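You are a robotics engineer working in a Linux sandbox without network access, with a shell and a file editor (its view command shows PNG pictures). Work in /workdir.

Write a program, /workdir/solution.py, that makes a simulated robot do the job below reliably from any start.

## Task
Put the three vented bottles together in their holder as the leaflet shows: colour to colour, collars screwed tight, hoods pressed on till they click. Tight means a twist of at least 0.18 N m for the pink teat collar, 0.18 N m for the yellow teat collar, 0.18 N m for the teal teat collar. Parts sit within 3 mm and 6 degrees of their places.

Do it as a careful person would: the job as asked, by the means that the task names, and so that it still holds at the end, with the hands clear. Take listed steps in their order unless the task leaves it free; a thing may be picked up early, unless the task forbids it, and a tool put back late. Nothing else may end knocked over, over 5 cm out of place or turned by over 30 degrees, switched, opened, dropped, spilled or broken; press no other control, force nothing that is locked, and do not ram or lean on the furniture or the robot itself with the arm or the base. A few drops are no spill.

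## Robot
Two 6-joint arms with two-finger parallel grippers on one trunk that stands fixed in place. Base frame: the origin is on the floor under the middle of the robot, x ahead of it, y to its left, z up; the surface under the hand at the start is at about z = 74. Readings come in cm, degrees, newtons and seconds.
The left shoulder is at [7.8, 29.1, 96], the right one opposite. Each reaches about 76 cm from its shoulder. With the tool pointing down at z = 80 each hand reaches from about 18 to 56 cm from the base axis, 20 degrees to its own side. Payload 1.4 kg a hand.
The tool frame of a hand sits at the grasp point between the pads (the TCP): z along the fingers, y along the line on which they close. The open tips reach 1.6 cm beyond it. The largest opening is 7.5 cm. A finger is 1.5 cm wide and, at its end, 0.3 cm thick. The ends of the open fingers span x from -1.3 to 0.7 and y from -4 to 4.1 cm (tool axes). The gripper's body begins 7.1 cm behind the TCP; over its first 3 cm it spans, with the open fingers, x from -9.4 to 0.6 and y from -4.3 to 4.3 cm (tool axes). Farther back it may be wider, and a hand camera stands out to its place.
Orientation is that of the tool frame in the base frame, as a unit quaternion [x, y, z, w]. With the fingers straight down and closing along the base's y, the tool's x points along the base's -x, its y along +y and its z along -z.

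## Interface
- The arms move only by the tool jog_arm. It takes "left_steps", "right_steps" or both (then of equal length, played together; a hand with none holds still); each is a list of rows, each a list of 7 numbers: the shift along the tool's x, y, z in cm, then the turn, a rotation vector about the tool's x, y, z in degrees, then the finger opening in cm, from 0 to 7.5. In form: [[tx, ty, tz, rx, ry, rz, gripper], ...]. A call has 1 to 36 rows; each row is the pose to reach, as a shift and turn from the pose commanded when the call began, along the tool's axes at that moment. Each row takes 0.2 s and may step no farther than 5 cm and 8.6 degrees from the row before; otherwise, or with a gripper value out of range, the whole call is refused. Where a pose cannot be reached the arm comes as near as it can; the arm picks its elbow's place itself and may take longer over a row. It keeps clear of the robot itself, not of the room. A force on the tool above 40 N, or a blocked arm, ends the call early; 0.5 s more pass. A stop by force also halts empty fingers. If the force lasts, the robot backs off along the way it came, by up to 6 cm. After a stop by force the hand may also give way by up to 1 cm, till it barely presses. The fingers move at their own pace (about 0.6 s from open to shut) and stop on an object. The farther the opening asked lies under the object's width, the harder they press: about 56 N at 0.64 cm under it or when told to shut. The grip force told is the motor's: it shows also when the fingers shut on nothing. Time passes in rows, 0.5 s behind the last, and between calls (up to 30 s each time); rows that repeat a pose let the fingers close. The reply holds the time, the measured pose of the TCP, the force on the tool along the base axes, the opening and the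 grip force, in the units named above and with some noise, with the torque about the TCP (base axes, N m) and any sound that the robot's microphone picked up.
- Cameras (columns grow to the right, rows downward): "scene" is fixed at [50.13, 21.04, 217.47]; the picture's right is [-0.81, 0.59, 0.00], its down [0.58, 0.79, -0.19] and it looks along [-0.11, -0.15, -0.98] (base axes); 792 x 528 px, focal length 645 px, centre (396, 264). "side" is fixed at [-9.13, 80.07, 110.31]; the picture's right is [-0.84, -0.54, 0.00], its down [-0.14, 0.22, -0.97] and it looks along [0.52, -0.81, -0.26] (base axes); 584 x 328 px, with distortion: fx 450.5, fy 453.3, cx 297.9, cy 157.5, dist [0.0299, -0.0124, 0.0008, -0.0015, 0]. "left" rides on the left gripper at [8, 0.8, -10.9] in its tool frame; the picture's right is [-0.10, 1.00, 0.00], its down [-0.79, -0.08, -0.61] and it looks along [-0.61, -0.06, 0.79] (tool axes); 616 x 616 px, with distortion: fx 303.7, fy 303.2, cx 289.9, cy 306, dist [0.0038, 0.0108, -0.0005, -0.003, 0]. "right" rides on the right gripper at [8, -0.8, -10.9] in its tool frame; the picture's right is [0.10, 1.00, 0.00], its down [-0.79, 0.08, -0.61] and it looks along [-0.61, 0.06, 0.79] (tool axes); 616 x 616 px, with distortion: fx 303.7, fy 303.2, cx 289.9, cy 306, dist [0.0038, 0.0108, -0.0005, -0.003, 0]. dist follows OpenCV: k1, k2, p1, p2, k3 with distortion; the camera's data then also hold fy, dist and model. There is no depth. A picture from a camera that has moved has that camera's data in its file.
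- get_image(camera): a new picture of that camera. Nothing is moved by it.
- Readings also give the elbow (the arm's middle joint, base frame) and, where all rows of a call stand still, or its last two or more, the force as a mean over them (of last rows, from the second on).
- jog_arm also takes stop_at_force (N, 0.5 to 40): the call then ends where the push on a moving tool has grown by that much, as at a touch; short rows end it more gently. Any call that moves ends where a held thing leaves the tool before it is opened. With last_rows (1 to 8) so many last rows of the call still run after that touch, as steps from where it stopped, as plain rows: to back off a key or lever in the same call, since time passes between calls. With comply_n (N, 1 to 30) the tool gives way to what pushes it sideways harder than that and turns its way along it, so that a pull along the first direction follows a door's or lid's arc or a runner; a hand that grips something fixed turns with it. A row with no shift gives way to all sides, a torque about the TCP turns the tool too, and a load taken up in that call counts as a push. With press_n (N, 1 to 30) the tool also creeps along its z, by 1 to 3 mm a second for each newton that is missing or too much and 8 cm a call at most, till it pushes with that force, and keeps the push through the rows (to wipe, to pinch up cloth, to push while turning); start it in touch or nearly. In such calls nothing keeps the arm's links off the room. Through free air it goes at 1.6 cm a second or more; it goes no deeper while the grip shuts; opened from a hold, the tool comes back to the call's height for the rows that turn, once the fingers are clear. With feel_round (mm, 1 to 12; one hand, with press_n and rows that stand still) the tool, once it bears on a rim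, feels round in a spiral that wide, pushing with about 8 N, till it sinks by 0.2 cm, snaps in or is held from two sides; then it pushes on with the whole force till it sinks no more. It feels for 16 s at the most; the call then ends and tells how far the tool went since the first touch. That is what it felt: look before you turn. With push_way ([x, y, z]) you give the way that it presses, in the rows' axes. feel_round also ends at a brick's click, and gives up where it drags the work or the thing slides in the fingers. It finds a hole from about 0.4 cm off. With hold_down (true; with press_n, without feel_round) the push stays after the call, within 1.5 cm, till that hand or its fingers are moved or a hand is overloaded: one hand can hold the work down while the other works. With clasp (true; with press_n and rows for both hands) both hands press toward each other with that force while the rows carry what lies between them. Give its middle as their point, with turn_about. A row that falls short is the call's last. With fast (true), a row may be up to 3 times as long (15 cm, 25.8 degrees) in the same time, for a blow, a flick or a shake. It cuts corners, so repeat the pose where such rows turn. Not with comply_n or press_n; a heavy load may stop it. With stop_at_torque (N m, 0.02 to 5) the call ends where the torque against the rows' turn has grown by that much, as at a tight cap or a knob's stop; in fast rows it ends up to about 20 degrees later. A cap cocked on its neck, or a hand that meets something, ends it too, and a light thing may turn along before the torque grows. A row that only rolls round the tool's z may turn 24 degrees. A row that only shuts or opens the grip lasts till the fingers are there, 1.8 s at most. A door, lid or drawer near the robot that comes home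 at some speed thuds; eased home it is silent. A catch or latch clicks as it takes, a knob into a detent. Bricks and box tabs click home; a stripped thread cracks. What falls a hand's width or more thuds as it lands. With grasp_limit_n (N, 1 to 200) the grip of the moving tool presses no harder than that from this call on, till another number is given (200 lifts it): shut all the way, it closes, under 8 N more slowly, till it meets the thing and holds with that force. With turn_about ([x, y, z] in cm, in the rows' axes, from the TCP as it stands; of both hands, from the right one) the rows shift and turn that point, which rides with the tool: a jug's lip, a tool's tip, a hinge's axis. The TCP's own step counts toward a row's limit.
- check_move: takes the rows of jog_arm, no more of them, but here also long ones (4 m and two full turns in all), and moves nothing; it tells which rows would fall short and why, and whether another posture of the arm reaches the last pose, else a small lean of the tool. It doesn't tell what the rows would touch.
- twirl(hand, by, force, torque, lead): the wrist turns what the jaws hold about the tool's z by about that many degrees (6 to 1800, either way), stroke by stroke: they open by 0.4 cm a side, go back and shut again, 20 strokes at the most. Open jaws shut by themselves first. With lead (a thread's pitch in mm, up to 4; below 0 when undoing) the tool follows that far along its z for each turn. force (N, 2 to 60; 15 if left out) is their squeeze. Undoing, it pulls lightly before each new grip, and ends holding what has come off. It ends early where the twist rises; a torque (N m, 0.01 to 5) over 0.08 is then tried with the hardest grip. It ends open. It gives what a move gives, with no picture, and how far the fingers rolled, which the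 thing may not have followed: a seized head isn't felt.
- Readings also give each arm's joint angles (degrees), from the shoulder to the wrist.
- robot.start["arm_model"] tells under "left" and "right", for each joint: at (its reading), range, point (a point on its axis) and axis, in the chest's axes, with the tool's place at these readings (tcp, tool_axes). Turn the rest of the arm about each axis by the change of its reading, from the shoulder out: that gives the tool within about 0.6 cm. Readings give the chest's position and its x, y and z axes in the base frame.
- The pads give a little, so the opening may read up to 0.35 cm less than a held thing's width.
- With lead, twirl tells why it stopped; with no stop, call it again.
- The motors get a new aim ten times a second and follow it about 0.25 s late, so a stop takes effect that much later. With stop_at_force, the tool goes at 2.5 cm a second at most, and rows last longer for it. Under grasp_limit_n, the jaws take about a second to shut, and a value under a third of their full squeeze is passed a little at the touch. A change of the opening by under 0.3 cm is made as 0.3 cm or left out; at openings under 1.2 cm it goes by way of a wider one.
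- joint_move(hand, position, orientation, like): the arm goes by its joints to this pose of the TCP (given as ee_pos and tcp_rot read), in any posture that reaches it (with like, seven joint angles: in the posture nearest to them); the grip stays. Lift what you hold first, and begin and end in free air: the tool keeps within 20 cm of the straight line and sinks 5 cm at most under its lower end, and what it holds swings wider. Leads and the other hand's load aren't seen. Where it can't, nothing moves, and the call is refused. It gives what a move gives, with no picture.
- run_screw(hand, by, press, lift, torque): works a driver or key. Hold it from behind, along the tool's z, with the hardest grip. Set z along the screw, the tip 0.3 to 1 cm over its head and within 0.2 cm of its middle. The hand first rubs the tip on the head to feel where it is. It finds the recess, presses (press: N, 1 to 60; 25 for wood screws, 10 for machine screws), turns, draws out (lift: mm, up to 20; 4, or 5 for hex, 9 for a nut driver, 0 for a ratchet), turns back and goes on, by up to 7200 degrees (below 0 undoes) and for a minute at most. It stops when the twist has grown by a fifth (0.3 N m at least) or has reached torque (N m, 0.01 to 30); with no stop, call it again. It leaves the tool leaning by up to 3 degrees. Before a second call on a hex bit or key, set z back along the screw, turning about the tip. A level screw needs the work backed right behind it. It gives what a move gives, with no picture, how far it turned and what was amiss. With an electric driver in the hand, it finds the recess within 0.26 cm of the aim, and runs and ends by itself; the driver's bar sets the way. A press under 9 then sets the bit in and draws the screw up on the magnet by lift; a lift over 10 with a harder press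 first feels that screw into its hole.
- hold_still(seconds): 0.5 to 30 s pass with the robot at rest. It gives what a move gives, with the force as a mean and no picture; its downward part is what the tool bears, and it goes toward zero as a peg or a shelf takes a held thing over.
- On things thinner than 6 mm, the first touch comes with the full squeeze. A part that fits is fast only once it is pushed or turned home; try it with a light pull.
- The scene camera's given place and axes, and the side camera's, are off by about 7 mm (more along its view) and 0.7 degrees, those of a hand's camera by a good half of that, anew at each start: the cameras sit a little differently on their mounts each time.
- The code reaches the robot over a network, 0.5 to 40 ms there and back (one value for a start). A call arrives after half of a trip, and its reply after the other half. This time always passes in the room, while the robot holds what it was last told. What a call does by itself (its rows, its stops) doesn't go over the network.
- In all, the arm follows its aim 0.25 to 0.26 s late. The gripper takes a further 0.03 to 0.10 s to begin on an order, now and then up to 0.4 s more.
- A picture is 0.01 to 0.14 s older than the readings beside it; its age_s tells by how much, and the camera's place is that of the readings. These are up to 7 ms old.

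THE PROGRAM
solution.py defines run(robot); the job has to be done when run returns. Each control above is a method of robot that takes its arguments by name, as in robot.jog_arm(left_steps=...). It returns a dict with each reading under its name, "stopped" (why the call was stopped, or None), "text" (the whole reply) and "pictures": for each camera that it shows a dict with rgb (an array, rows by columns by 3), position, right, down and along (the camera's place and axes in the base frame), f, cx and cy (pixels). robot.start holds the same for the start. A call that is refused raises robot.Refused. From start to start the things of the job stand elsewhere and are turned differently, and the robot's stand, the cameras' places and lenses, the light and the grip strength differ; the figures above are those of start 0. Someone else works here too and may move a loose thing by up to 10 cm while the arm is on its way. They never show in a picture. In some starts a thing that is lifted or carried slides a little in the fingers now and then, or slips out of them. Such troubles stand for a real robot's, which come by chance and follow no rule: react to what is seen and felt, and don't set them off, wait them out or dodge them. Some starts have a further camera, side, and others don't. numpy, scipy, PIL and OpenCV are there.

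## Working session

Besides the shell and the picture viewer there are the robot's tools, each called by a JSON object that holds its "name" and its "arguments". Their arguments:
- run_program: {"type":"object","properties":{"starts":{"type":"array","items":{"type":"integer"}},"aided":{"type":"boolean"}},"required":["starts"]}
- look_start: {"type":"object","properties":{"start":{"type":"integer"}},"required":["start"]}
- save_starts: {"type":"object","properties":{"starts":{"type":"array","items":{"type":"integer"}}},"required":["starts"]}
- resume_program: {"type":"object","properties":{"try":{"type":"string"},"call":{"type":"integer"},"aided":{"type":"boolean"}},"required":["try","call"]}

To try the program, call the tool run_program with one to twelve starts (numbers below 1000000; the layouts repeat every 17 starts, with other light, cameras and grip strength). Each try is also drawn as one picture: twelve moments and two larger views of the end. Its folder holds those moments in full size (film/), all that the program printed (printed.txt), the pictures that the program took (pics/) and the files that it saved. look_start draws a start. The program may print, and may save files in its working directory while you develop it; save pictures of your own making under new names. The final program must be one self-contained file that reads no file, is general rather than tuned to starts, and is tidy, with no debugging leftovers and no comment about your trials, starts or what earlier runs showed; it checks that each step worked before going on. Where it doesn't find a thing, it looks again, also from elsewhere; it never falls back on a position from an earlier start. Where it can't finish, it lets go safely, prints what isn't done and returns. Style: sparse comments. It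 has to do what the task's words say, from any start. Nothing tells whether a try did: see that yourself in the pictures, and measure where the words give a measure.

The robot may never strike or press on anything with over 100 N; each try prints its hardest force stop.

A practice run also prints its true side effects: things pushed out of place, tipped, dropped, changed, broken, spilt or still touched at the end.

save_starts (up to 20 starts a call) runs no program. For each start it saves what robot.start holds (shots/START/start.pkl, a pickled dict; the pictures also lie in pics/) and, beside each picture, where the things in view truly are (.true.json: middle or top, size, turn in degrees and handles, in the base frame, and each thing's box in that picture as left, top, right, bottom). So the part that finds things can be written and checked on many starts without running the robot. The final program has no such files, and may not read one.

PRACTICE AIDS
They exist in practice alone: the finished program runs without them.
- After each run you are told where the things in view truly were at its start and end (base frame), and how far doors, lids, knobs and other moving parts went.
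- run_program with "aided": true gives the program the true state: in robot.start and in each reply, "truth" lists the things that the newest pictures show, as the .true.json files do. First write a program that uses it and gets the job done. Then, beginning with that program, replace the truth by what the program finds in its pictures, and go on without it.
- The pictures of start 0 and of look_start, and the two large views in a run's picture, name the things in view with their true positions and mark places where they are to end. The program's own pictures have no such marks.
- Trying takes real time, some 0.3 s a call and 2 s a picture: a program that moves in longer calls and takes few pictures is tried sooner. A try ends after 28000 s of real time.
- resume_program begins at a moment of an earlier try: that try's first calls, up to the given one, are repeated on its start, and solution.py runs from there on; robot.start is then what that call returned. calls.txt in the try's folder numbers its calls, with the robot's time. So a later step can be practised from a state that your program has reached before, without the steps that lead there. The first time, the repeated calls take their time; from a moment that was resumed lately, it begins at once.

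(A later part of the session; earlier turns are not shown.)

```bash
cd /workdir; ls; ls dev; wc -l dev/p[0-9]_*.py; cat dev/final.sh dev/mk.sh
```

```text
__pycache__
dev
dev_020
final_a.py
pics
runs
shots
solution.py
start0
view
dbg.py
ed.py
final.sh
load.py
main.py
mk.sh
mont.py
mount.pkl
old
p1_geom.py
p2_view.py
p3_holder.py
p4_arm.py
p5_rig.py
p6_parts.py
p7_scene.py
p8_job.py
pfit.py
t_a.py
t_det.py
t_e.py
t_end.py
t_held.py
t_pairs.py
t_pf.py
t_plan.py
t_seat.py
t_show.py
   58 dev/p1_geom.py
  132 dev/p2_view.py
   78 dev/p3_holder.py
  202 dev/p4_arm.py
  159 dev/p5_rig.py
  281 dev/p6_parts.py
  349 dev/p7_scene.py
  370 dev/p8_job.py
 1629 total
#!/bin/sh
cd /workdir/dev; cat p[0-9]_*.py | grep -v '  #D$' > ../solution.py; python3 -m py_compile ../solution.py; wc -l ../solution.py; grep -n "note(\|mark('\|inspect(\|#D" ../solution.py; date
#!/bin/sh
# mk.sh exp.py [run mark]
cd /workdir/dev; cat p[0-9]_*.py dbg.py $1 > ../solution.py
if [ -n "$2" ]; then python3 - "$2" "$3" >> ../solution.py <<'EOP'
import sys,glob,pickle,zlib,base64
d=glob.glob(f'/workdir/runs/{sys.argv[1]}*')[0]; n,s=pickle.load(open(d+'/log.pkl','rb'))['marks'][sys.argv[2]]
print(f"\nSTATE={base64.b64encode(zlib.compress(s)).decode()!r}\nFIRST={n}"); print('resume',d,'call',n,file=sys.stderr)
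EOP
fi
python3 -m py_compile ../solution.py; date
```

```bash
cd /workdir/dev; cat p7_scene.py
```

```text
class Scene(Rig):
    """Knows where things are, and finds free ways between them."""

    def __init__(self, robot):
        super().__init__(robot)
        self.parts = {(name, colour): Part(name, colour) for name in KINDS for colour in COLOURS}
        self.stand, self.barred = [], []

    def call(self, tool, **arguments):
        reply = super().call(tool, **arguments)
        self.align()
        return reply

    def other(self, arm):
        return self.right if arm is self.left else self.left

    def holding(self, part):
        return next((arm for arm in self.arms if arm.held is part), None)

    def hole(self, colour):
        return on_holder(self.holder, [HOLE_AT[colour], 0, 0])[:2]

    def stack(self, colour):
        return [part for part in self.parts.values() if part.colour == colour and part.placed]

    def whole(self, colour):
        """A bottle with all that has been put on it."""
        whole = self.parts["bottle", colour]
        for part in self.stack(colour):
            whole = whole if part.kind is BOTTLE else whole.topped(part)
        return whole

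    def shape(self, part):
        return self.whole(part.colour) if part.kind is BOTTLE else part

    def known(self):
        return [part for part in self.parts.values() if part.foot is not None]

    def loose(self):
        return [part for part in self.parts.values() if not part.placed and not self.holding(part)]

    def align(self):
        """What sits on a bottle goes with it."""
        for part in self.parts.values():
            bottle = self.parts["bottle", part.colour]
            if part.placed and part is not bottle and bottle.foot is not None:
                part.foot, part.axis = bottle.point(part.kind.seat - BOTTLE.seat - part.sunk), bottle.axis

    # -------- free ways

    def room(self, arm, poses, width, ignore=(), moving=False):
        """The smallest gap round the hand in each of these poses; a moving hand minds its load and the other arm."""
        balls = hand_balls(arm, width, moving)
        points, tips = np.array([at + balls[:, :3] @ axes.T for at, axes in poses]), balls[:, 3] < 0.8
        gaps = [points[..., 2] - TABLE + 2 * tips, box_gap(points, [0, 0, 60], [15, 50, 29.5])]
        gaps += [cylinder_gap(points, side.points[0] - 10 * UP, UP, 6, 20) for side in self.arms]
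        gaps += [cylinder_gap(points, np.r_[slot, TABLE], UP, 5.3, STAND_TOP - TABLE) + 2 * tips for slot in self.stand]
        if self.holder is not None:
            gaps.append(box_gap((points - on_holder(self.holder, [0, 0, -2])) @ rot([0, 0, self.holder[2]]), 0, [12, 4, 2]))
        if moving:
            others = arm_balls(self.other(arm))
            gaps.append((np.linalg.norm(points[:, :, None] - others[:, :3], axis=-1) - others[:, 3]).min(-1) - 2)
        carried = [arm.held] + (self.stack(arm.held.colour) if arm.held and arm.held.kind is BOTTLE else [])
        gaps += [cylinder_gap(points, part.foot, part.axis, part.radius, part.height)
                 for part in self.known() if part not in ignore and part not in carried]
        return (np.min(gaps, 0) - balls[:, 3]).min(1)

    def stance(self, arm, pose_at, lift, width, ignore, shun=None, headings=None):
        """The cost and heading of the best way to bring the hand to pose_at(heading) from this far above.

        Headings near the shunned bearing cost more. The cost is infinite if there is no way.
        """
        azimuth = arm.azimuth(pose_at(0)[0])
        offsets = np.arange(-100, 101, 10) if headings is None else wrap(np.array(headings) - azimuth)
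        headings = azimuth + offsets
        poses = [pose_at(heading) for heading in headings]
        room = self.room(arm, poses, width, ignore)
        costs = (offsets / 50) ** 2 + 3 * np.maximum(2.2 - room, 0) ** 2
        costs += [sum(6 for name, at, facing in self.barred if name == arm.name and np.linalg.norm(at - position) < 8
                      and np.linalg.norm(rotvec(facing.T @ axes)) < 12) for position, axes in poses]
        if shun is not None:
            costs += 1.5 * np.exp(-(np.sin(np.radians(headings - shun)) / 0.45) ** 2)
        best = np.inf, None
        for k in np.argsort(costs):
            low = arm.solve(*poses[k]) if room[k] > 0.4 and costs[k] < best[0] else None
            high = None if low is None else arm.solve(poses[k][0] + lift * UP, poses[k][1], low)
            gap = 0 if high is None else trunk_gap(arm, low)
            if gap > 0.4:
                best = min(best, (costs[k] + (max(56 - high[2], 0) / 11) ** 2 + 8 * max(1.3 - gap, 0) ** 2, headings[k]))
        return best

    def travel(self, arm, position, axes):
        """Goes to a pose, rising on the way as far as needed to pass over everything."""
        if not self.other(arm).parked and not self.other(arm).held:
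            self.park(self.other(arm))
        self.cross(arm, np.asarray(position, float), axes)

    def cross(self, arm, position, axes):
        def above(at, facing, height):
            inward = np.r_[unit((arm.points[0] - at)[:2]), 0]
            vias = (np.r_[at[:2], height] + pull * inward for pull in range(0, 16, 2))
            return next(((via, facing) for via in vias if arm.solve(via, facing, margin=1) is not None), (at, facing))

        ends, options = (arm.tool(arm.goal), (position, axes)), []
        for height in np.arange(max(ends[0][0][2], position[2]), 112, 2):
            path = [arm.goal]
            for at, facing in (above(*ends[0], height), above(*ends[1], height), ends[1]):
                if np.abs(at - arm.tool(path[-1])[0]).max() + np.abs(facing - arm.tool(path[-1])[1]).max() > 0.02:
                    path += path[1:][-1:] + self.route(arm, path[-1], at, facing)
            poses = [arm.tool(joints) for joints in path]
            room, points = self.room(arm, poses, max(arm.width, arm.opening), moving=True), np.array([at for at, _ in poses])
            need = np.min([room[k] - 0.1 + 0.3 * np.linalg.norm(points - points[k], axis=1) for k in (0, -1)], 0)
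            options.append((np.maximum(np.minimum(need, 1.8) - room, 0).sum(), height, path))
            if options[-1][0] == 0:
                break
        note('      cross', arm.name, position, [(round(o[0], 1), round(o[1])) for o in options][-3:])  #D
        self.follow(arm, min(options)[2])

    def park(self, arm):
        self.cross(arm, np.array([28.0, arm.side * 40, 101]), attitude(arm.side * 20, 5))
        arm.parked = True

    def park_both(self):
        """Parks the hands, first the one that stands farther from the holder."""
        for arm in sorted(self.arms, key=lambda arm: -abs(arm.tool()[0][1])):
            if not arm.parked:
                self.park(arm)

    # -------- finding things

    def set_holder(self, holder):
        for colour in COLOURS:
            bottle = self.parts["bottle", colour]
            if bottle.placed:
                bottle.foot, bottle.axis = np.r_[on_holder(holder, [HOLE_AT[colour], 0, 0])[:2], BOTTLE.seat], UP
        self.holder = holder
        self.align()

    def prepare(self):
        """Finds the holder and calibrates both arms on it."""
        self.park_both()
        for _ in range(4):
            self.holder = find_holder(self.overview())
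            if self.holder is None:
                for arm in self.arms:
                    self.move(arm, [22, arm.side * 48, 104], attitude(arm.side * 45, 5))
                continue
            good = True
            for arm in self.arms:
                good = self.calibrate(arm) and good
                self.park(arm)
            if good:
                return
        raise Trouble("the holder is not seen clearly")

    def explore(self):
        for side, names in ((-1, ("collar", "hood")), (1, ("bottle", "vent"))):
            self.survey([part for part in self.parts.values() if part.name in names], self.spots(side))

    def clear_view(self, view, subject):
        """The picture with the parts in front of this one masked out."""
        def distance(part):
            return np.linalg.norm(part.point(part.height / 2) - view.position)

        own = self.stack(subject.colour) if subject.kind is BOTTLE else []
        return behind(view, [part for part in self.known() if distance(part) < distance(subject) and part not in own
                             and (part.name, part.colour) != (subject.name, subject.colour)])

    def sightings(self, view):
        """What each coloured patch of a picture is most likely to be, among the parts that are still loose."""
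        loose = self.loose()
        view = behind(view, [part for part in self.known() if part not in loose])
        view.hide([view.project(on_holder(self.holder, list(itertools.product((-12.3, 12.3), (-4.3, 4.3), (0, -3.7)))))], 0)
        found = []
        for paint in {part.paint for part in loose}:
            kinds = {part.name: part for part in loose if part.paint == paint}.values()
            for blob in blobs(view, paint):
                seen, quality = max((explain(view, part, blob) for part in kinds), key=lambda match: match[1])
                if quality > 0.35 and unit(view.position - seen.foot)[2] > 0.5:
                    found.append((seen, quality, quality / np.linalg.norm(view.position - seen.foot) ** 2))
        return found

    def lookout(self, spot, used):
        """A hand and a pose from which a spot on the table is seen slantwise, unlike the poses already used."""
        target, options = np.r_[spot, TABLE + 5], []
        for arm, x, y, offset in itertools.product(self.arms, range(27, 52, 6), range(-4, 53, 7), range(-90, 91, 30)):
            position = np.array([x, arm.side * y, 101.0])
            if np.linalg.norm(position[:2] - spot) < 24:
                axes = attitude(arm.azimuth(position) + offset, 15)
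                ray = unit(target - position - axes @ arm.mount[0])
                aside = tilt_of(rot([0, 15, 0]) @ axes.T @ ray)
                cost = (aside / 15) ** 2 + ((tilt_of(-ray) - 36) / 9) ** 2 + (offset / 90) ** 2 + (arm.distance(target) / 40) ** 2
                cost += sum(4 * np.exp(-(np.linalg.norm(ray - earlier) / 0.4) ** 2)
                            for place, earlier in used if np.linalg.norm(place - spot) < 8)
                options.append((cost, arm, position, axes, ray))
        for _, arm, position, axes, ray in sorted(options, key=lambda option: option[0]):
            if arm.solve(position, axes, margin=5) is not None and self.room(arm, [(position, axes)], OPEN)[0] > 2:
                used.append((spot, ray))
                return arm, position, axes
        return None

    def survey(self, wanted, spots):
        """Looks at these spots in turn, and closer at what shows up, until the wanted parts have been seen twice."""
        found, used, spots = self.sightings(self.overview()), [], [np.array(spot, float) for spot in spots]
        while spots and len(used) < 24:
            missing = [(part.name, part.paint) for part in wanted if part.foot is None]
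            hints = [seen.foot[:2] for seen, *_ in found if (seen.name, seen.paint) in missing and len(used) > 1
                     and all(np.linalg.norm(seen.foot - part.foot) > 2 for part in self.known())
                     and sum(np.linalg.norm(seen.foot[:2] - place) < 3 for place, _ in used) < 2]
            lookout = hints and self.lookout(hints[0], used) or self.lookout(spots.pop(0), used)
            if lookout:
                self.travel(*lookout)
                found += self.sightings(self.look(lookout[0]))
                self.assign(found)
                if all(part.foot is not None for part in wanted):
                    return True
        return False

    def assign(self, found):
        """Gives each loose part the place at which most sightings of its like agree."""
        taken = []
        for part in self.loose():
            alike = [match for match in found if (match[0].name, match[0].paint) == (part.name, part.paint)
                     and all(np.linalg.norm(match[0].foot - foot) > 3 for foot in taken)]
            groups = [[match for match in alike if np.linalg.norm(match[0].foot - seen.foot) < 2] for seen, *_ in alike]
            best = max(groups, key=lambda group: sum(match[1] for match in group), default=[])
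            if sum(match[1] for match in best) > 1.05:
                part.foot = np.average([match[0].foot for match in best], 0, [match[2] for match in best])
                part.foot[2], part.axis = part.kind.rest, UP
                taken.append(part.foot)
                if part.kind is VENT and all(np.linalg.norm(part.foot[:2] - slot) > 1.5 for slot in self.stand):
                    self.stand.append(part.foot[:2])
            elif part.kind is VENT and any(part.foot is not None and np.linalg.norm(part.foot - foot) < 3 for foot in taken):
                part.foot = None
            note('      at', part, part.foot, [round(m[1], 2) for m in best], off(part))  #D

    @staticmethod
    def spots(side):
        return [(x, side * y) for x, y in ((32, 28), (50, 28), (32, 28), (50, 28), (36, 10), (44, 42), (54, 10), (28, 40))]

    def search(self, part, near=None):
        """Looks for a part round the place where it was, then all over the table."""
        part.foot = None
        side = 1 if near is None or near[1] > 0 else -1
        spots = ([] if near is None else [near[:2]] * 3) + self.spots(side) + self.spots(-side)
        if not self.survey([part], spots):
            raise Trouble(f"the {part} is nowhere to be seen")

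    def notice(self, view):
        """Takes note of loose parts that a picture shows to have been moved, and tells whether there are any."""
        moved = False
        for seen, quality, _ in self.sightings(view):
            part = self.parts[seen.name, seen.colour]
            if (quality > 0.7 and part.kind is not VENT and part.foot is not None and np.linalg.norm(seen.foot - part.foot) < 14
                    and all(np.linalg.norm(seen.foot - other.foot) > 2 for other in self.known())):
                note('      moved', part, seen.foot - part.foot, quality, off(seen))  #D
                part.foot, part.axis, moved = seen.foot, seen.axis, True
        return moved

    def see_holder(self, view):
        """Measures the holder anew in a hand's picture, if that shows enough of it."""
        holder, quality = fit_holder(behind(view, self.known()), self.holder, (14, 9, 5, 3, 2), 0.2)
        note('      holder', holder - self.holder, quality)  #D
        if quality > 0.5:
            self.set_holder(holder)
        return quality > 0.5

    def fit_stack(self, view, colour, spread, doubt):
        """How far the top of a placed bottle is seen from where it is thought to be, or None if it is not there."""
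        whole = self.whole(colour)
        top = whole.point(whole.height - 1.5)
        seen, quality = fit_part(self.clear_view(view, whole), whole, spread, doubt, lowest=HOLDER_TOP + 0.3, pivot=top,
                                 coloured=False)
        note('      stack', colour, seen.point(whole.height - 1.5) - top, seen.axis, quality, off(self.parts['bottle', colour].at(seen.foot, seen.axis)))  #D
        return seen.point(whole.height - 1.5) - top if quality > 0.45 else None

    def see_seat(self, view, colour):
        """The middle of the place where the next part of this colour goes, as this picture shows it."""
        found, bottle = self.see_holder(view), self.parts["bottle", colour]
        if bottle.placed:
            shift = self.fit_stack(view, colour, [0.3, 0.3, 0.1, 0.5, 0.5], 0.5)
            found = shift is not None
            if found:
                bottle.foot = bottle.foot + shift * [1, 1, 0]
                self.align()
        if not found:
            raise Trouble(f"the {colour} place is not where it was")
        return self.seat(colour)

    def seat(self, colour):
        bottle = self.parts["bottle", colour]
        return bottle.foot[:2] if bottle.placed else self.hole(colour)

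    def watch(self, arm, target):
        """Brings the free hand to where its camera sees this hand's work from the side."""
        helper, facing, options = self.other(arm), heading_of(arm.tool()[1]), []
        for offset, rise, slant in itertools.product(range(-70, 71, 10), (0, 3, 6, 10), (44, 52, 60)):
            pose = self.viewpoint(helper, target, max(target[2] + 11, 94) + rise, offset, slant - 15, 15)
            along = np.cos(np.radians(heading_of(pose[1]) - facing))
            options.append(((along / 0.4) ** 2 + (offset / 50) ** 2 + ((60 - slant) / 12) ** 2 + (rise / 6) ** 2, pose))
        for cost, pose in sorted(options, key=lambda option: option[0]):
            if helper.solve(*pose, margin=5) is not None and self.room(helper, [pose], OPEN, moving=True)[0] > 3:
                note('   watch', helper.name, pose[0], heading_of(pose[1]), tilt_of(-pose[1][:, 2]), 'vs', facing, cost)  #D
                helper.width = OPEN
                return self.cross(helper, *pose)
        raise Trouble(f"the {helper.name} hand cannot get a side view")

    def side_view(self, arm, part):
        """A picture from the free hand, its camera's place corrected by the seat that a part is meant for."""
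        helper = self.other(arm)
        if helper.parked:
            self.watch(arm, np.r_[self.seat(part.colour), part.kind.rim + 1])
        view = self.look(helper)
        arm.screen(view)
        holder, quality = fit_holder(behind(view, self.known()), self.holder, (12, 8, 5, 3, 2), 0.2)
        shift = None
        if quality > 0.5:
            shift = on_holder(holder, [HOLE_AT[part.colour], 0, 0]) - np.r_[self.hole(part.colour), HOLDER_TOP]
        note('      side holder', shift, quality)  #D
        if self.parts["bottle", part.colour].placed:
            view.position = view.position - (0 if shift is None else shift)
            shift = self.fit_stack(view, part.colour, [0.4, 0.4, 0.3, 0.3, 0.3], 0.8)
        if shift is None:
            raise Trouble(f"the {helper.name} hand does not see the {part.colour} place")
        view.position = view.position - shift
        return view

    def see_held(self, arm, front):
        """Measures from the side how the held part sits between the fingers; a swing must show from the front too."""
        part, (position, axes) = arm.held, arm.tool()
        shape, pivot, across = self.shape(part), position + axes[:, 2], axes[:, 1]
        side, front = (self.clear_view(view, part) for view in (self.side_view(arm, part), front))
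        frame, fits = np.stack([unit(np.cross(across, part.axis)), across, part.axis], 1), []
        for swing, drop in itertools.product((0, 10, -10, 20, -20, 30, -30), (0, 0.9, 1.8)):
            turn = rot(swing * across)
            guess = shape.at(pivot + turn @ (part.foot - pivot) - drop * UP, turn @ part.axis)
            seen, quality = fit_part(side, guess, [0.5, 0.01, 0.6, 0.05, 6 if shape.height > 6 else 0.1], 0.7, frame,
                                     pivot=pivot)
            second = fit_part(front, seen, [0.3, 0.1, 0.2, 0.05, 0.05], 0.4, frame, pivot=pivot)[1]
            fits.append((quality + second - 0.25 * (swing != 0) - 0.1 * (drop != 0), quality, seen))
            if len(fits) > 1 and max(fit[0] for fit in fits) > 1.35 - 0.03 * len(fits):
                break
        _, quality, seen = max(fits, key=lambda fit: fit[0])
        note('      held', part, (seen.point(part.kind.pinch) - part.point(part.kind.pinch)) @ frame, (seen.axis @ frame)[:2] * 57, [round(float(f[0]), 2) for f in fits], off(part.at(seen.foot, seen.axis)))  #D
        if quality < 0.35:
            raise Trouble(f"the {part} is not seen in the hand")
        arm.take(part, seen.foot, seen.axis)
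```

```bash
cd /workdir/dev; cat p8_job.py
```

```text
# ---------------------------------------------------------------- the job

THREAD_TURN, THREAD_PITCH = 660, 0.4
TIGHT = 0.38
ATTEMPTS = 5


class Job(Scene):
    def plan(self, part):
        """The arm, the tool axes and the sideways offset with which a part can be picked up and set in its place."""
        kind = part.kind
        pinch, seat = part.point(kind.pinch), np.r_[self.hole(part.colour), kind.seat + kind.pinch]
        for arm in sorted(self.arms, key=lambda arm: arm.distance(pinch)):
            options = []
            for lean in range(15, 50, 5):
                placing = self.stance(arm, lambda h: pinching(seat, attitude(h, lean)), kind.rim + 2.8 - kind.seat,
                                      kind.opening, self.stack(part.colour) + [part], self.holder[2])[0]
                for offset in (0, 0.5, 1.0) if kind.pinch < 2 and pinch[0] < 27 else (0,):
                    cost, heading = self.stance(arm, lambda h: pinching(pinch, attitude(h, lean), offset),
                                                self.headroom(part), min(kind.opening + offset, OPEN), [part])
                    if cost + placing < np.inf:
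                        options.append((cost + placing + ((lean - 25) / 12) ** 2 + 2 * offset, heading, lean, offset))
            if options:
                _, heading, lean, offset = min(options)
                note('   plan', part, arm.name, np.array(min(options)), arm.azimuth(pinch), arm.distance(pinch))  #D
                return arm, attitude(heading, lean), offset
        raise Trouble(f"no hand can take the {part} to its place")

    @staticmethod
    def headroom(part):
        return 9.8 if part.kind is VENT else part.height - part.kind.pinch + 2.2

    def pick(self, part):
        kind = part.kind
        for _ in range(5):
            if part.foot is None:
                self.search(part, part.home)
            arm, axes, offset = self.plan(part)
            arm.width, part.home = min(kind.opening + offset, OPEN), part.foot
            self.travel(arm, *pinching(part.point(part.height + 2.2), axes, offset))
            view = self.look(arm)
            if self.notice(view):
                continue
            seen, view = self.shape(part), self.clear_view(view, part)
            for spread, doubt in (([1, 1, 0.08, 1, 1], 0.8), ([1, 1, 0.6, 0.5, 0.5], 0.3)):
                seen, quality = fit_part(view, seen, spread, doubt, lowest=STAND_TOP if kind is VENT else 0)
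            note('   pick', part, seen.foot - part.foot, quality, off(seen))  #D
            part.foot = seen.foot if quality > 0.5 else None
            if quality > 0.5 and np.linalg.norm(seen.foot - part.home) < (0.4 if seen.foot[0] < 32 else 1):
                break
        else:
            raise Trouble(f"the {part} does not stay where it is seen")
        position = pinching(part.point(kind.pinch), axes, offset)[0]
        self.creep(arm, position + (part.height - kind.pinch + 1) * UP, axes)
        for higher in (0, 0.25, 0.5):
            self.creep(arm, position + higher * UP, axes)
            self.grip(arm, 0, kind.squeeze)
            note('   grip', arm.tool()[0] - position, arm.opening)  #D
            if kind is not VENT or arm.opening < kind.width + 0.45:
                break
            self.grip(arm, kind.opening + 0.3)  # the fingertips have caught the flange
        if abs(arm.opening - kind.width) > 0.45:
            self.let_go(arm, part)
            raise Trouble(f"the {part} was not gripped")
        position, axes = arm.tool()
        arm.take(part, part.foot - axes[:, 1] * ((part.point(kind.pinch) - position) @ axes[:, 1]), part.axis)
        self.rise(arm, 9.8 if kind is VENT else 4)
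        return arm

    def let_go(self, arm, part):
        """Opens the hand and draws it up clear of a part."""
        arm.held = None
        self.grip(arm, min(max(part.kind.opening, arm.opening + 1.5), OPEN))
        top = max(other.point(other.height)[2] for other in self.stack(part.colour) + [part]
                  if np.linalg.norm(other.foot[:2] - part.foot[:2]) < 2)
        self.rise(arm, max(top + 3 - arm.tool()[0][2], 3))

    def hover(self, arm, spot, low, high):
        """Carries the held part to this height over a spot, with a heading in which it can be lowered."""
        part = arm.held
        _, heading = self.stance(arm, lambda h: arm.carrying(np.r_[spot, low], h), high - low, part.kind.opening,
                                 self.stack(part.colour), self.holder[2])
        if heading is None:
            raise Trouble(f"the {part} cannot be brought to its place as it is held")
        self.travel(arm, *arm.carrying(np.r_[spot, high], heading))
        return heading

    def put(self, arm):
        """Sets the held part in its place; where it hangs up, tries again a little to the side."""
        part = arm.held
        heading = self.hover(arm, self.seat(part.colour), part.kind.seat, part.kind.rim + 2.5)
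        for nudge in ([0, 0], [0, 0], [-0.15, 0], [0.15, 0], [0, 0.15], [0, -0.15], [-0.3, 0], [0.3, 0]):
            self.line_up(arm, heading, rot([0, 0, heading])[:2, :2] @ nudge)
            if self.lower(arm):
                self.let_go(arm, part)
                return self.check(arm, part)
        raise Trouble(f"the {part} does not go down into its place")

    def line_up(self, arm, heading, nudge):
        """Brings the held part upright just over its seat, watched by both hands."""
        part, kind = arm.held, arm.held.kind
        for attempt in range(7):
            front = self.look(arm)
            seat = self.see_seat(front, part.colour) + nudge
            self.see_held(arm, front)
            miss, tilt = np.linalg.norm(part.foot[:2] - seat), tilt_of(part.axis)
            note('   over', part, part.foot[:2] - seat, part.foot[2] - kind.poise, tilt, off(part, seat))  #D
            if attempt and miss < kind.play + 0.025 * attempt and tilt < 2 + 0.3 * attempt and part.foot[2] < kind.poise + 0.5:
                return
            height = kind.poise if miss < 0.7 and tilt < 5 else kind.rim + 1.5
            if part.foot[2] < kind.rim < height:
                self.rise(arm, height - part.foot[2])
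            self.settle(arm, *arm.carrying(np.r_[seat, height], heading))
        raise Trouble(f"the {part} cannot be lined up")

    def lower(self, arm):
        """Lowers the held part straight down, and tells whether it went all the way."""
        part, kind, (position, axes) = arm.held, arm.held.kind, arm.tool(arm.goal)
        position = position - (position + axes @ arm.hold[0])[2] * UP
        stages = [(kind.rim - 1.0, 0)] if kind.poise > kind.rim else []
        for height, push in stages + [(kind.seat + 0.25, 0) if kind is VENT else (kind.seat, 2)]:
            self.creep(arm, position + height * UP, axes, 0.7, push)
            note('   down', part.foot[:2] - self.seat(part.colour), part.foot[2] - height, arm.force)  #D
            if part.foot[2] > height + (0.38 if kind is COLLAR else 0.55):
                self.creep(arm, position + (kind.poise + 0.3) * UP, axes)
                return False
        self.play(arm, [arm.goal])
        return True

    def put_back(self, arm):
        """Returns the held part to where it was picked up."""
        part = arm.held
        heading = self.hover(arm, part.home[:2], part.kind.rest, part.kind.rest + self.headroom(part) + 1)
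        self.creep(arm, *arm.carrying(np.r_[part.home[:2], part.kind.rest + 0.2], heading))
        self.let_go(arm, part)

    def check(self, arm, part):
        """Looks whether a part sits in its place, and notes it as placed or loose."""
        views, part.placed = [self.look(arm)], False
        expected = self.shape(part).at(np.r_[self.see_seat(views[0], part.colour), part.kind.seat])
        if not self.other(arm).parked:
            views.append(self.side_view(arm, part))
        for view in views:
            seen, quality = fit_part(self.clear_view(view, expected), expected, [0.2, 0.2, 0.4, 3, 3], 0.6,
                                     lowest=VENT.rim if part.kind is VENT else HOLDER_TOP + 0.3)
            shift = seen.point(part.kind.pinch) - expected.point(part.kind.pinch)
            note('   check', part, shift, tilt_of(seen.axis), quality, off(part.at(seen.foot, seen.axis)))  #D
            part.foot, part.axis = seen.foot, seen.axis
            if quality < 0.45 or np.linalg.norm(shift[:2]) > 0.5 or abs(shift[2]) > 0.5 or tilt_of(seen.axis) > 7:
                raise Trouble(f"the {part} does not sit in its place")
        part.placed = True
        self.set_holder(self.holder)

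    def install(self, part):
        self.put(self.holding(part) or self.pick(part))

    def turning(self, arm, point, lean, first, last, step=6):
        """Joint angles that turn the pinch about a vertical through a point, between two headings."""
        path = [None]
        for heading in np.linspace(first, last, int(abs(last - first) / step) + 2):
            path.append(arm.solve(*pinching(point, attitude(heading, lean)), path[-1], margin=1))
            if path[-1] is None:
                raise Trouble(f"the {arm.name} hand cannot turn there")
        return path[1:]

    def screw(self, collar):
        """Runs a collar down its thread in the holder, then tightens it with the other hand on the bottle."""
        bottle = self.parts["bottle", collar.colour]
        point = np.r_[self.hole(collar.colour), COLLAR.seat + 0.55]
        arm = min(self.arms, key=lambda arm: arm.distance(point))
        azimuth = arm.azimuth(point)
        for lean, span in ((20, 70), (25, 70), (25, 55), (30, 55), (30, 40), (35, 40), (35, 25)):
            poses = [pinching(point, attitude(azimuth + offset, lean)) for offset in np.linspace(-span, span, 9)]
            ends = [arm.solve(*poses[k]) for k in (0, -1)] + [arm.solve(poses[-1][0] + 7.5 * UP, poses[-1][1])]
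            if (all(joints is not None for joints in ends) and min(ends[0][2], ends[1][2]) > 45
                    and self.room(arm, poses, 6.5, self.stack(collar.colour)).min() > 0.55):
                break
        first, last = azimuth + span, azimuth - span
        note('   screw', arm.name, lean, span, arm.distance(point))  #D
        arm.width = 6.5
        self.travel(arm, *pinching(point + 6.8 * UP, attitude(first, lean)))
        point[:2] = self.see_seat(self.look(arm), collar.colour)
        self.settle(arm, *pinching(point + 6 * UP, attitude(first, lean)), 0.15)
        self.creep(arm, *pinching(point - collar.sunk * UP, attitude(first, lean)))
        while True:
            self.grip(arm, 0)
            if abs(arm.opening - COLLAR.width) > 0.35:
                self.let_go(arm, collar)
                raise Trouble(f"the {collar} was not gripped for turning")
            stroke = np.clip(THREAD_TURN - collar.turned, 30, 2 * span)
            path = self.turning(arm, point - collar.sunk * UP, lean, first, first - stroke)
            self.play(arm, path[:1] * 3 + path + path[-1:] * 4, [4, 8] + [11] * (len(path) + 2) + [6, 0, 0])
            collar.turned += stroke
            collar.sunk = min(collar.turned / 360 * THREAD_PITCH, 0.6)
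            note('   stroke', collar.turned, arm.tool()[0] + arm.tool()[1][:, 2] - point, arm.torque)  #D
            if collar.turned >= THREAD_TURN:
                break
            self.grip(arm, 6.5)
            path = self.turning(arm, point - collar.sunk * UP, lean, last, first, 7.5)
            self.play(arm, path + path[-1:])
        arm.take(bottle, bottle.foot, UP)
        bottle.placed = False
        mark('run down ' + collar.colour)  #D
        self.tighten(arm, collar)

    def tighten(self, arm, collar):
        """Lifts the bottle by its collar, twists the two against each other and sets the bottle back."""
        bottle, helper = arm.held, self.other(arm)
        self.rise(arm, 5, 1.0)
        foot = np.array([30.0, arm.side * 8, 91.5])
        self.travel(arm, *arm.carrying(foot, arm.azimuth(foot) + 20))
        axes = attitude(helper.azimuth(foot), 80)
        helper.width = OPEN
        self.cross(helper, *pinching(bottle.point(2.2) - 7 * axes[:, 2], axes))
        view, whole = self.look(helper), self.whole(bottle.colour)
        seen, quality = max((fit_part(view, whole.at(whole.foot - drop * UP, whole.axis), [1, 1, 1, 3, 3], 1.2)
                             for drop in (0, 1.2)), key=lambda fit: fit[1])
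        note('   meet', seen.foot - bottle.foot, seen.axis, quality, off(bottle.at(seen.foot, seen.axis)))  #D
        if quality < 0.35:
            raise Trouble(f"the {helper.name} hand does not see the {bottle}")
        try:
            self.creep(helper, *pinching(seen.point(2.2) - 4 * axes[:, 2], axes))
            self.creep(helper, *pinching(seen.point(2.2), axes))
            self.grip(helper, 0, 35)
            note('   helper', helper.opening, helper.force, arm.force)  #D
            mark('both ' + collar.colour)  #D
            if abs(helper.opening - BOTTLE.width) < 0.45:
                collar.fast = self.twist(arm, collar)
        finally:
            self.grip(helper, OPEN)
            if helper.adrift:
                self.resync(helper, helper.tool()[0] - axes[:, 2], axes)
            self.creep(helper, *pinching(seen.point(2.2) - 7 * axes[:, 2], axes), 2)
        self.put(arm)
        if not collar.fast:
            raise Trouble(f"the {collar} has not come tight")

    def twist(self, arm, collar):
        """Turns the held collar by small steps until both wrists feel that it is tight."""
        def moment(hand):
            return hand.torque[2] - np.cross(hand.tool()[1][:, 2], hand.force)[2] / 100

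        def turn(angle):
            self.play(arm, [arm.solve(*pinching(point, rot([0, 0, -angle]) @ axes), arm.goal, margin=0.5)] * 3)

        helper, (position, axes) = self.other(arm), arm.tool(arm.goal)
        point, angle, idle, tight = position + axes[:, 2], 0.0, moment(helper), False
        while not tight and angle < 70:
            angle += 2.5 if moment(arm) < TIGHT / 2 else 1.0
            turn(angle)
            tight = moment(arm) > TIGHT and idle - moment(helper) > 0.27 or moment(arm) > 0.65
            note('   twist', angle, moment(arm), idle - moment(helper), arm.force, helper.force, wrap(heading_of(arm.tool()[1]) - heading_of(axes)))  #D
        note(turns(collar))  #D
        turn(angle - 4)
        return tight

    def press(self, hood):
        """Pushes on the top of a hood with the shut fingers until it clicks."""
        top = hood.point(hood.height)
        arm = min(self.arms, key=lambda arm: arm.distance(top))

        def touching(point, axes):
            return point - axes @ [0.5, 0, 1.55], axes

        options = []
        for lean in range(10, 36, 5):
            cost, heading = self.stance(arm, lambda h: touching(top, attitude(h, lean)), 3.5, 0, self.stack(hood.colour),
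                                        self.holder[2])
            options.append((cost + ((lean - 10) / 10) ** 2, lean, heading))
        cost, lean, heading = min(options)
        if heading is None:
            raise Trouble(f"no hand can press on the {hood}")
        axes, arm.width = attitude(heading, lean), OPEN
        self.travel(arm, *touching(top + 3 * UP, axes))
        top[:2] = self.see_seat(self.look(arm), hood.colour)
        self.grip(arm, 0, 20)
        self.settle(arm, *touching(top + 1.2 * UP, axes), 0.12)
        self.creep(arm, *touching(top, axes), 0.5)
        self.heard, force = "", 4
        while force < 28 and not hood.fast:
            force += 2.5
            self.play(arm, [arm.goal] * 4, force)
            hood.fast = "snap" in self.heard or "click" in self.heard
            note('   press', lean, force, arm.force, arm.tool()[0] - touching(top, axes)[0], hood.fast)  #D
        self.play(arm, [arm.goal] * 4, np.linspace(force, 0, 4))
        self.rise(arm, 3)
        self.grip(arm, OPEN)
        self.check(arm, hood)
        if not hood.fast:
            raise Trouble(f"the {hood} has not clicked")

    def recover(self):
        """Gets both hands out of the way after a step went wrong, and looks where the holder is."""
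        for arm in self.arms:
            if not arm.parked:
                part = arm.held
                self.grip(arm, *((0, part.kind.squeeze) if part else (OPEN,)))
                if part and arm.opening < part.kind.width / 2:
                    part.home, part.foot, arm.held = part.foot, None, None
                    self.grip(arm, OPEN)
                if arm.adrift:
                    self.barred.append((arm.name, *arm.tool()))
                    self.resync(arm, arm.tool()[0] + UP, arm.tool()[1])
                self.rise(arm, max(arm.held.kind.rim + 2 - arm.held.foot[2], 1) if arm.held else 3)
        self.park_both()
        holder = find_holder(self.overview())
        if holder is not None and (np.abs(wrap(holder - self.holder)) > [1.2, 1.2, 5]).any():
            self.set_holder(holder)

    def steps(self):
        """The leaflet's steps in their order, each as what to do and to which part."""
        steps = []
        for name in KINDS:
            side = np.sign(sum(part.foot[1] for part in self.known() if part.name == name))
            for colour in sorted(COLOURS, key=lambda colour: self.hole(colour)[1] * side):
                steps.append((self.install, self.parts[name, colour]))
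                if name in ("collar", "hood"):
                    steps.append((self.screw if name == "collar" else self.press, self.parts[name, colour]))
        return steps

    def undone(self):
        return [(step, part) for step, part in self.steps() if not (part.placed if step == self.install else part.fast)]

    def work(self):
        steps, failures, abandoned = self.steps(), {}, set()
        while True:
            undone = self.undone()
            step, part = next((item for item in steps if item in undone and item[1].colour not in abandoned), (None, None))
            if step is None:
                return
            mark(f'{step.__name__} {part.name} {part.colour}')  #D
            try:
                step(part)
            except (Trouble, self.robot.Refused) as trouble:
                print(f"A step went wrong: {trouble}.")
                inspect(part)  #D
                failures[step, part] = failures.get((step, part), 0) + 1
                if failures[step, part] == ATTEMPTS:
                    abandoned.add(part.colour)
                steps.sort(key=lambda item: (list(KINDS).index(item[1].name), item[1] is part and not self.holding(part)))
                self.attempt(self.recover)
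                for arm in self.arms:
                    if arm.held and failures[step, part] > 1 and (step == self.install or part.colour in abandoned):
                        self.attempt(self.put_back, arm)

    def attempt(self, step, *arguments):
        try:
            step(*arguments)
        except (Trouble, self.robot.Refused) as trouble:
            print(f"A step went wrong: {trouble}.")
            return False
        return True

    def perform(self):
        if self.attempt(self.prepare):
            self.attempt(self.explore)
            self.work()
        for arm in self.arms:
            if arm.held:
                self.attempt(self.put_back, arm)
        self.attempt(self.park_both)
        missing = [f"the {part} is not " + ("fastened" if part.placed else "in its place") for part in self.parts.values()
                   if not part.placed or part.kind in (COLLAR, HOOD) and not part.fast]
        print("Not done: " + "; ".join(missing) + "." if missing else "All three bottles are put together.")


def run(robot):
    Job(robot).perform()
```

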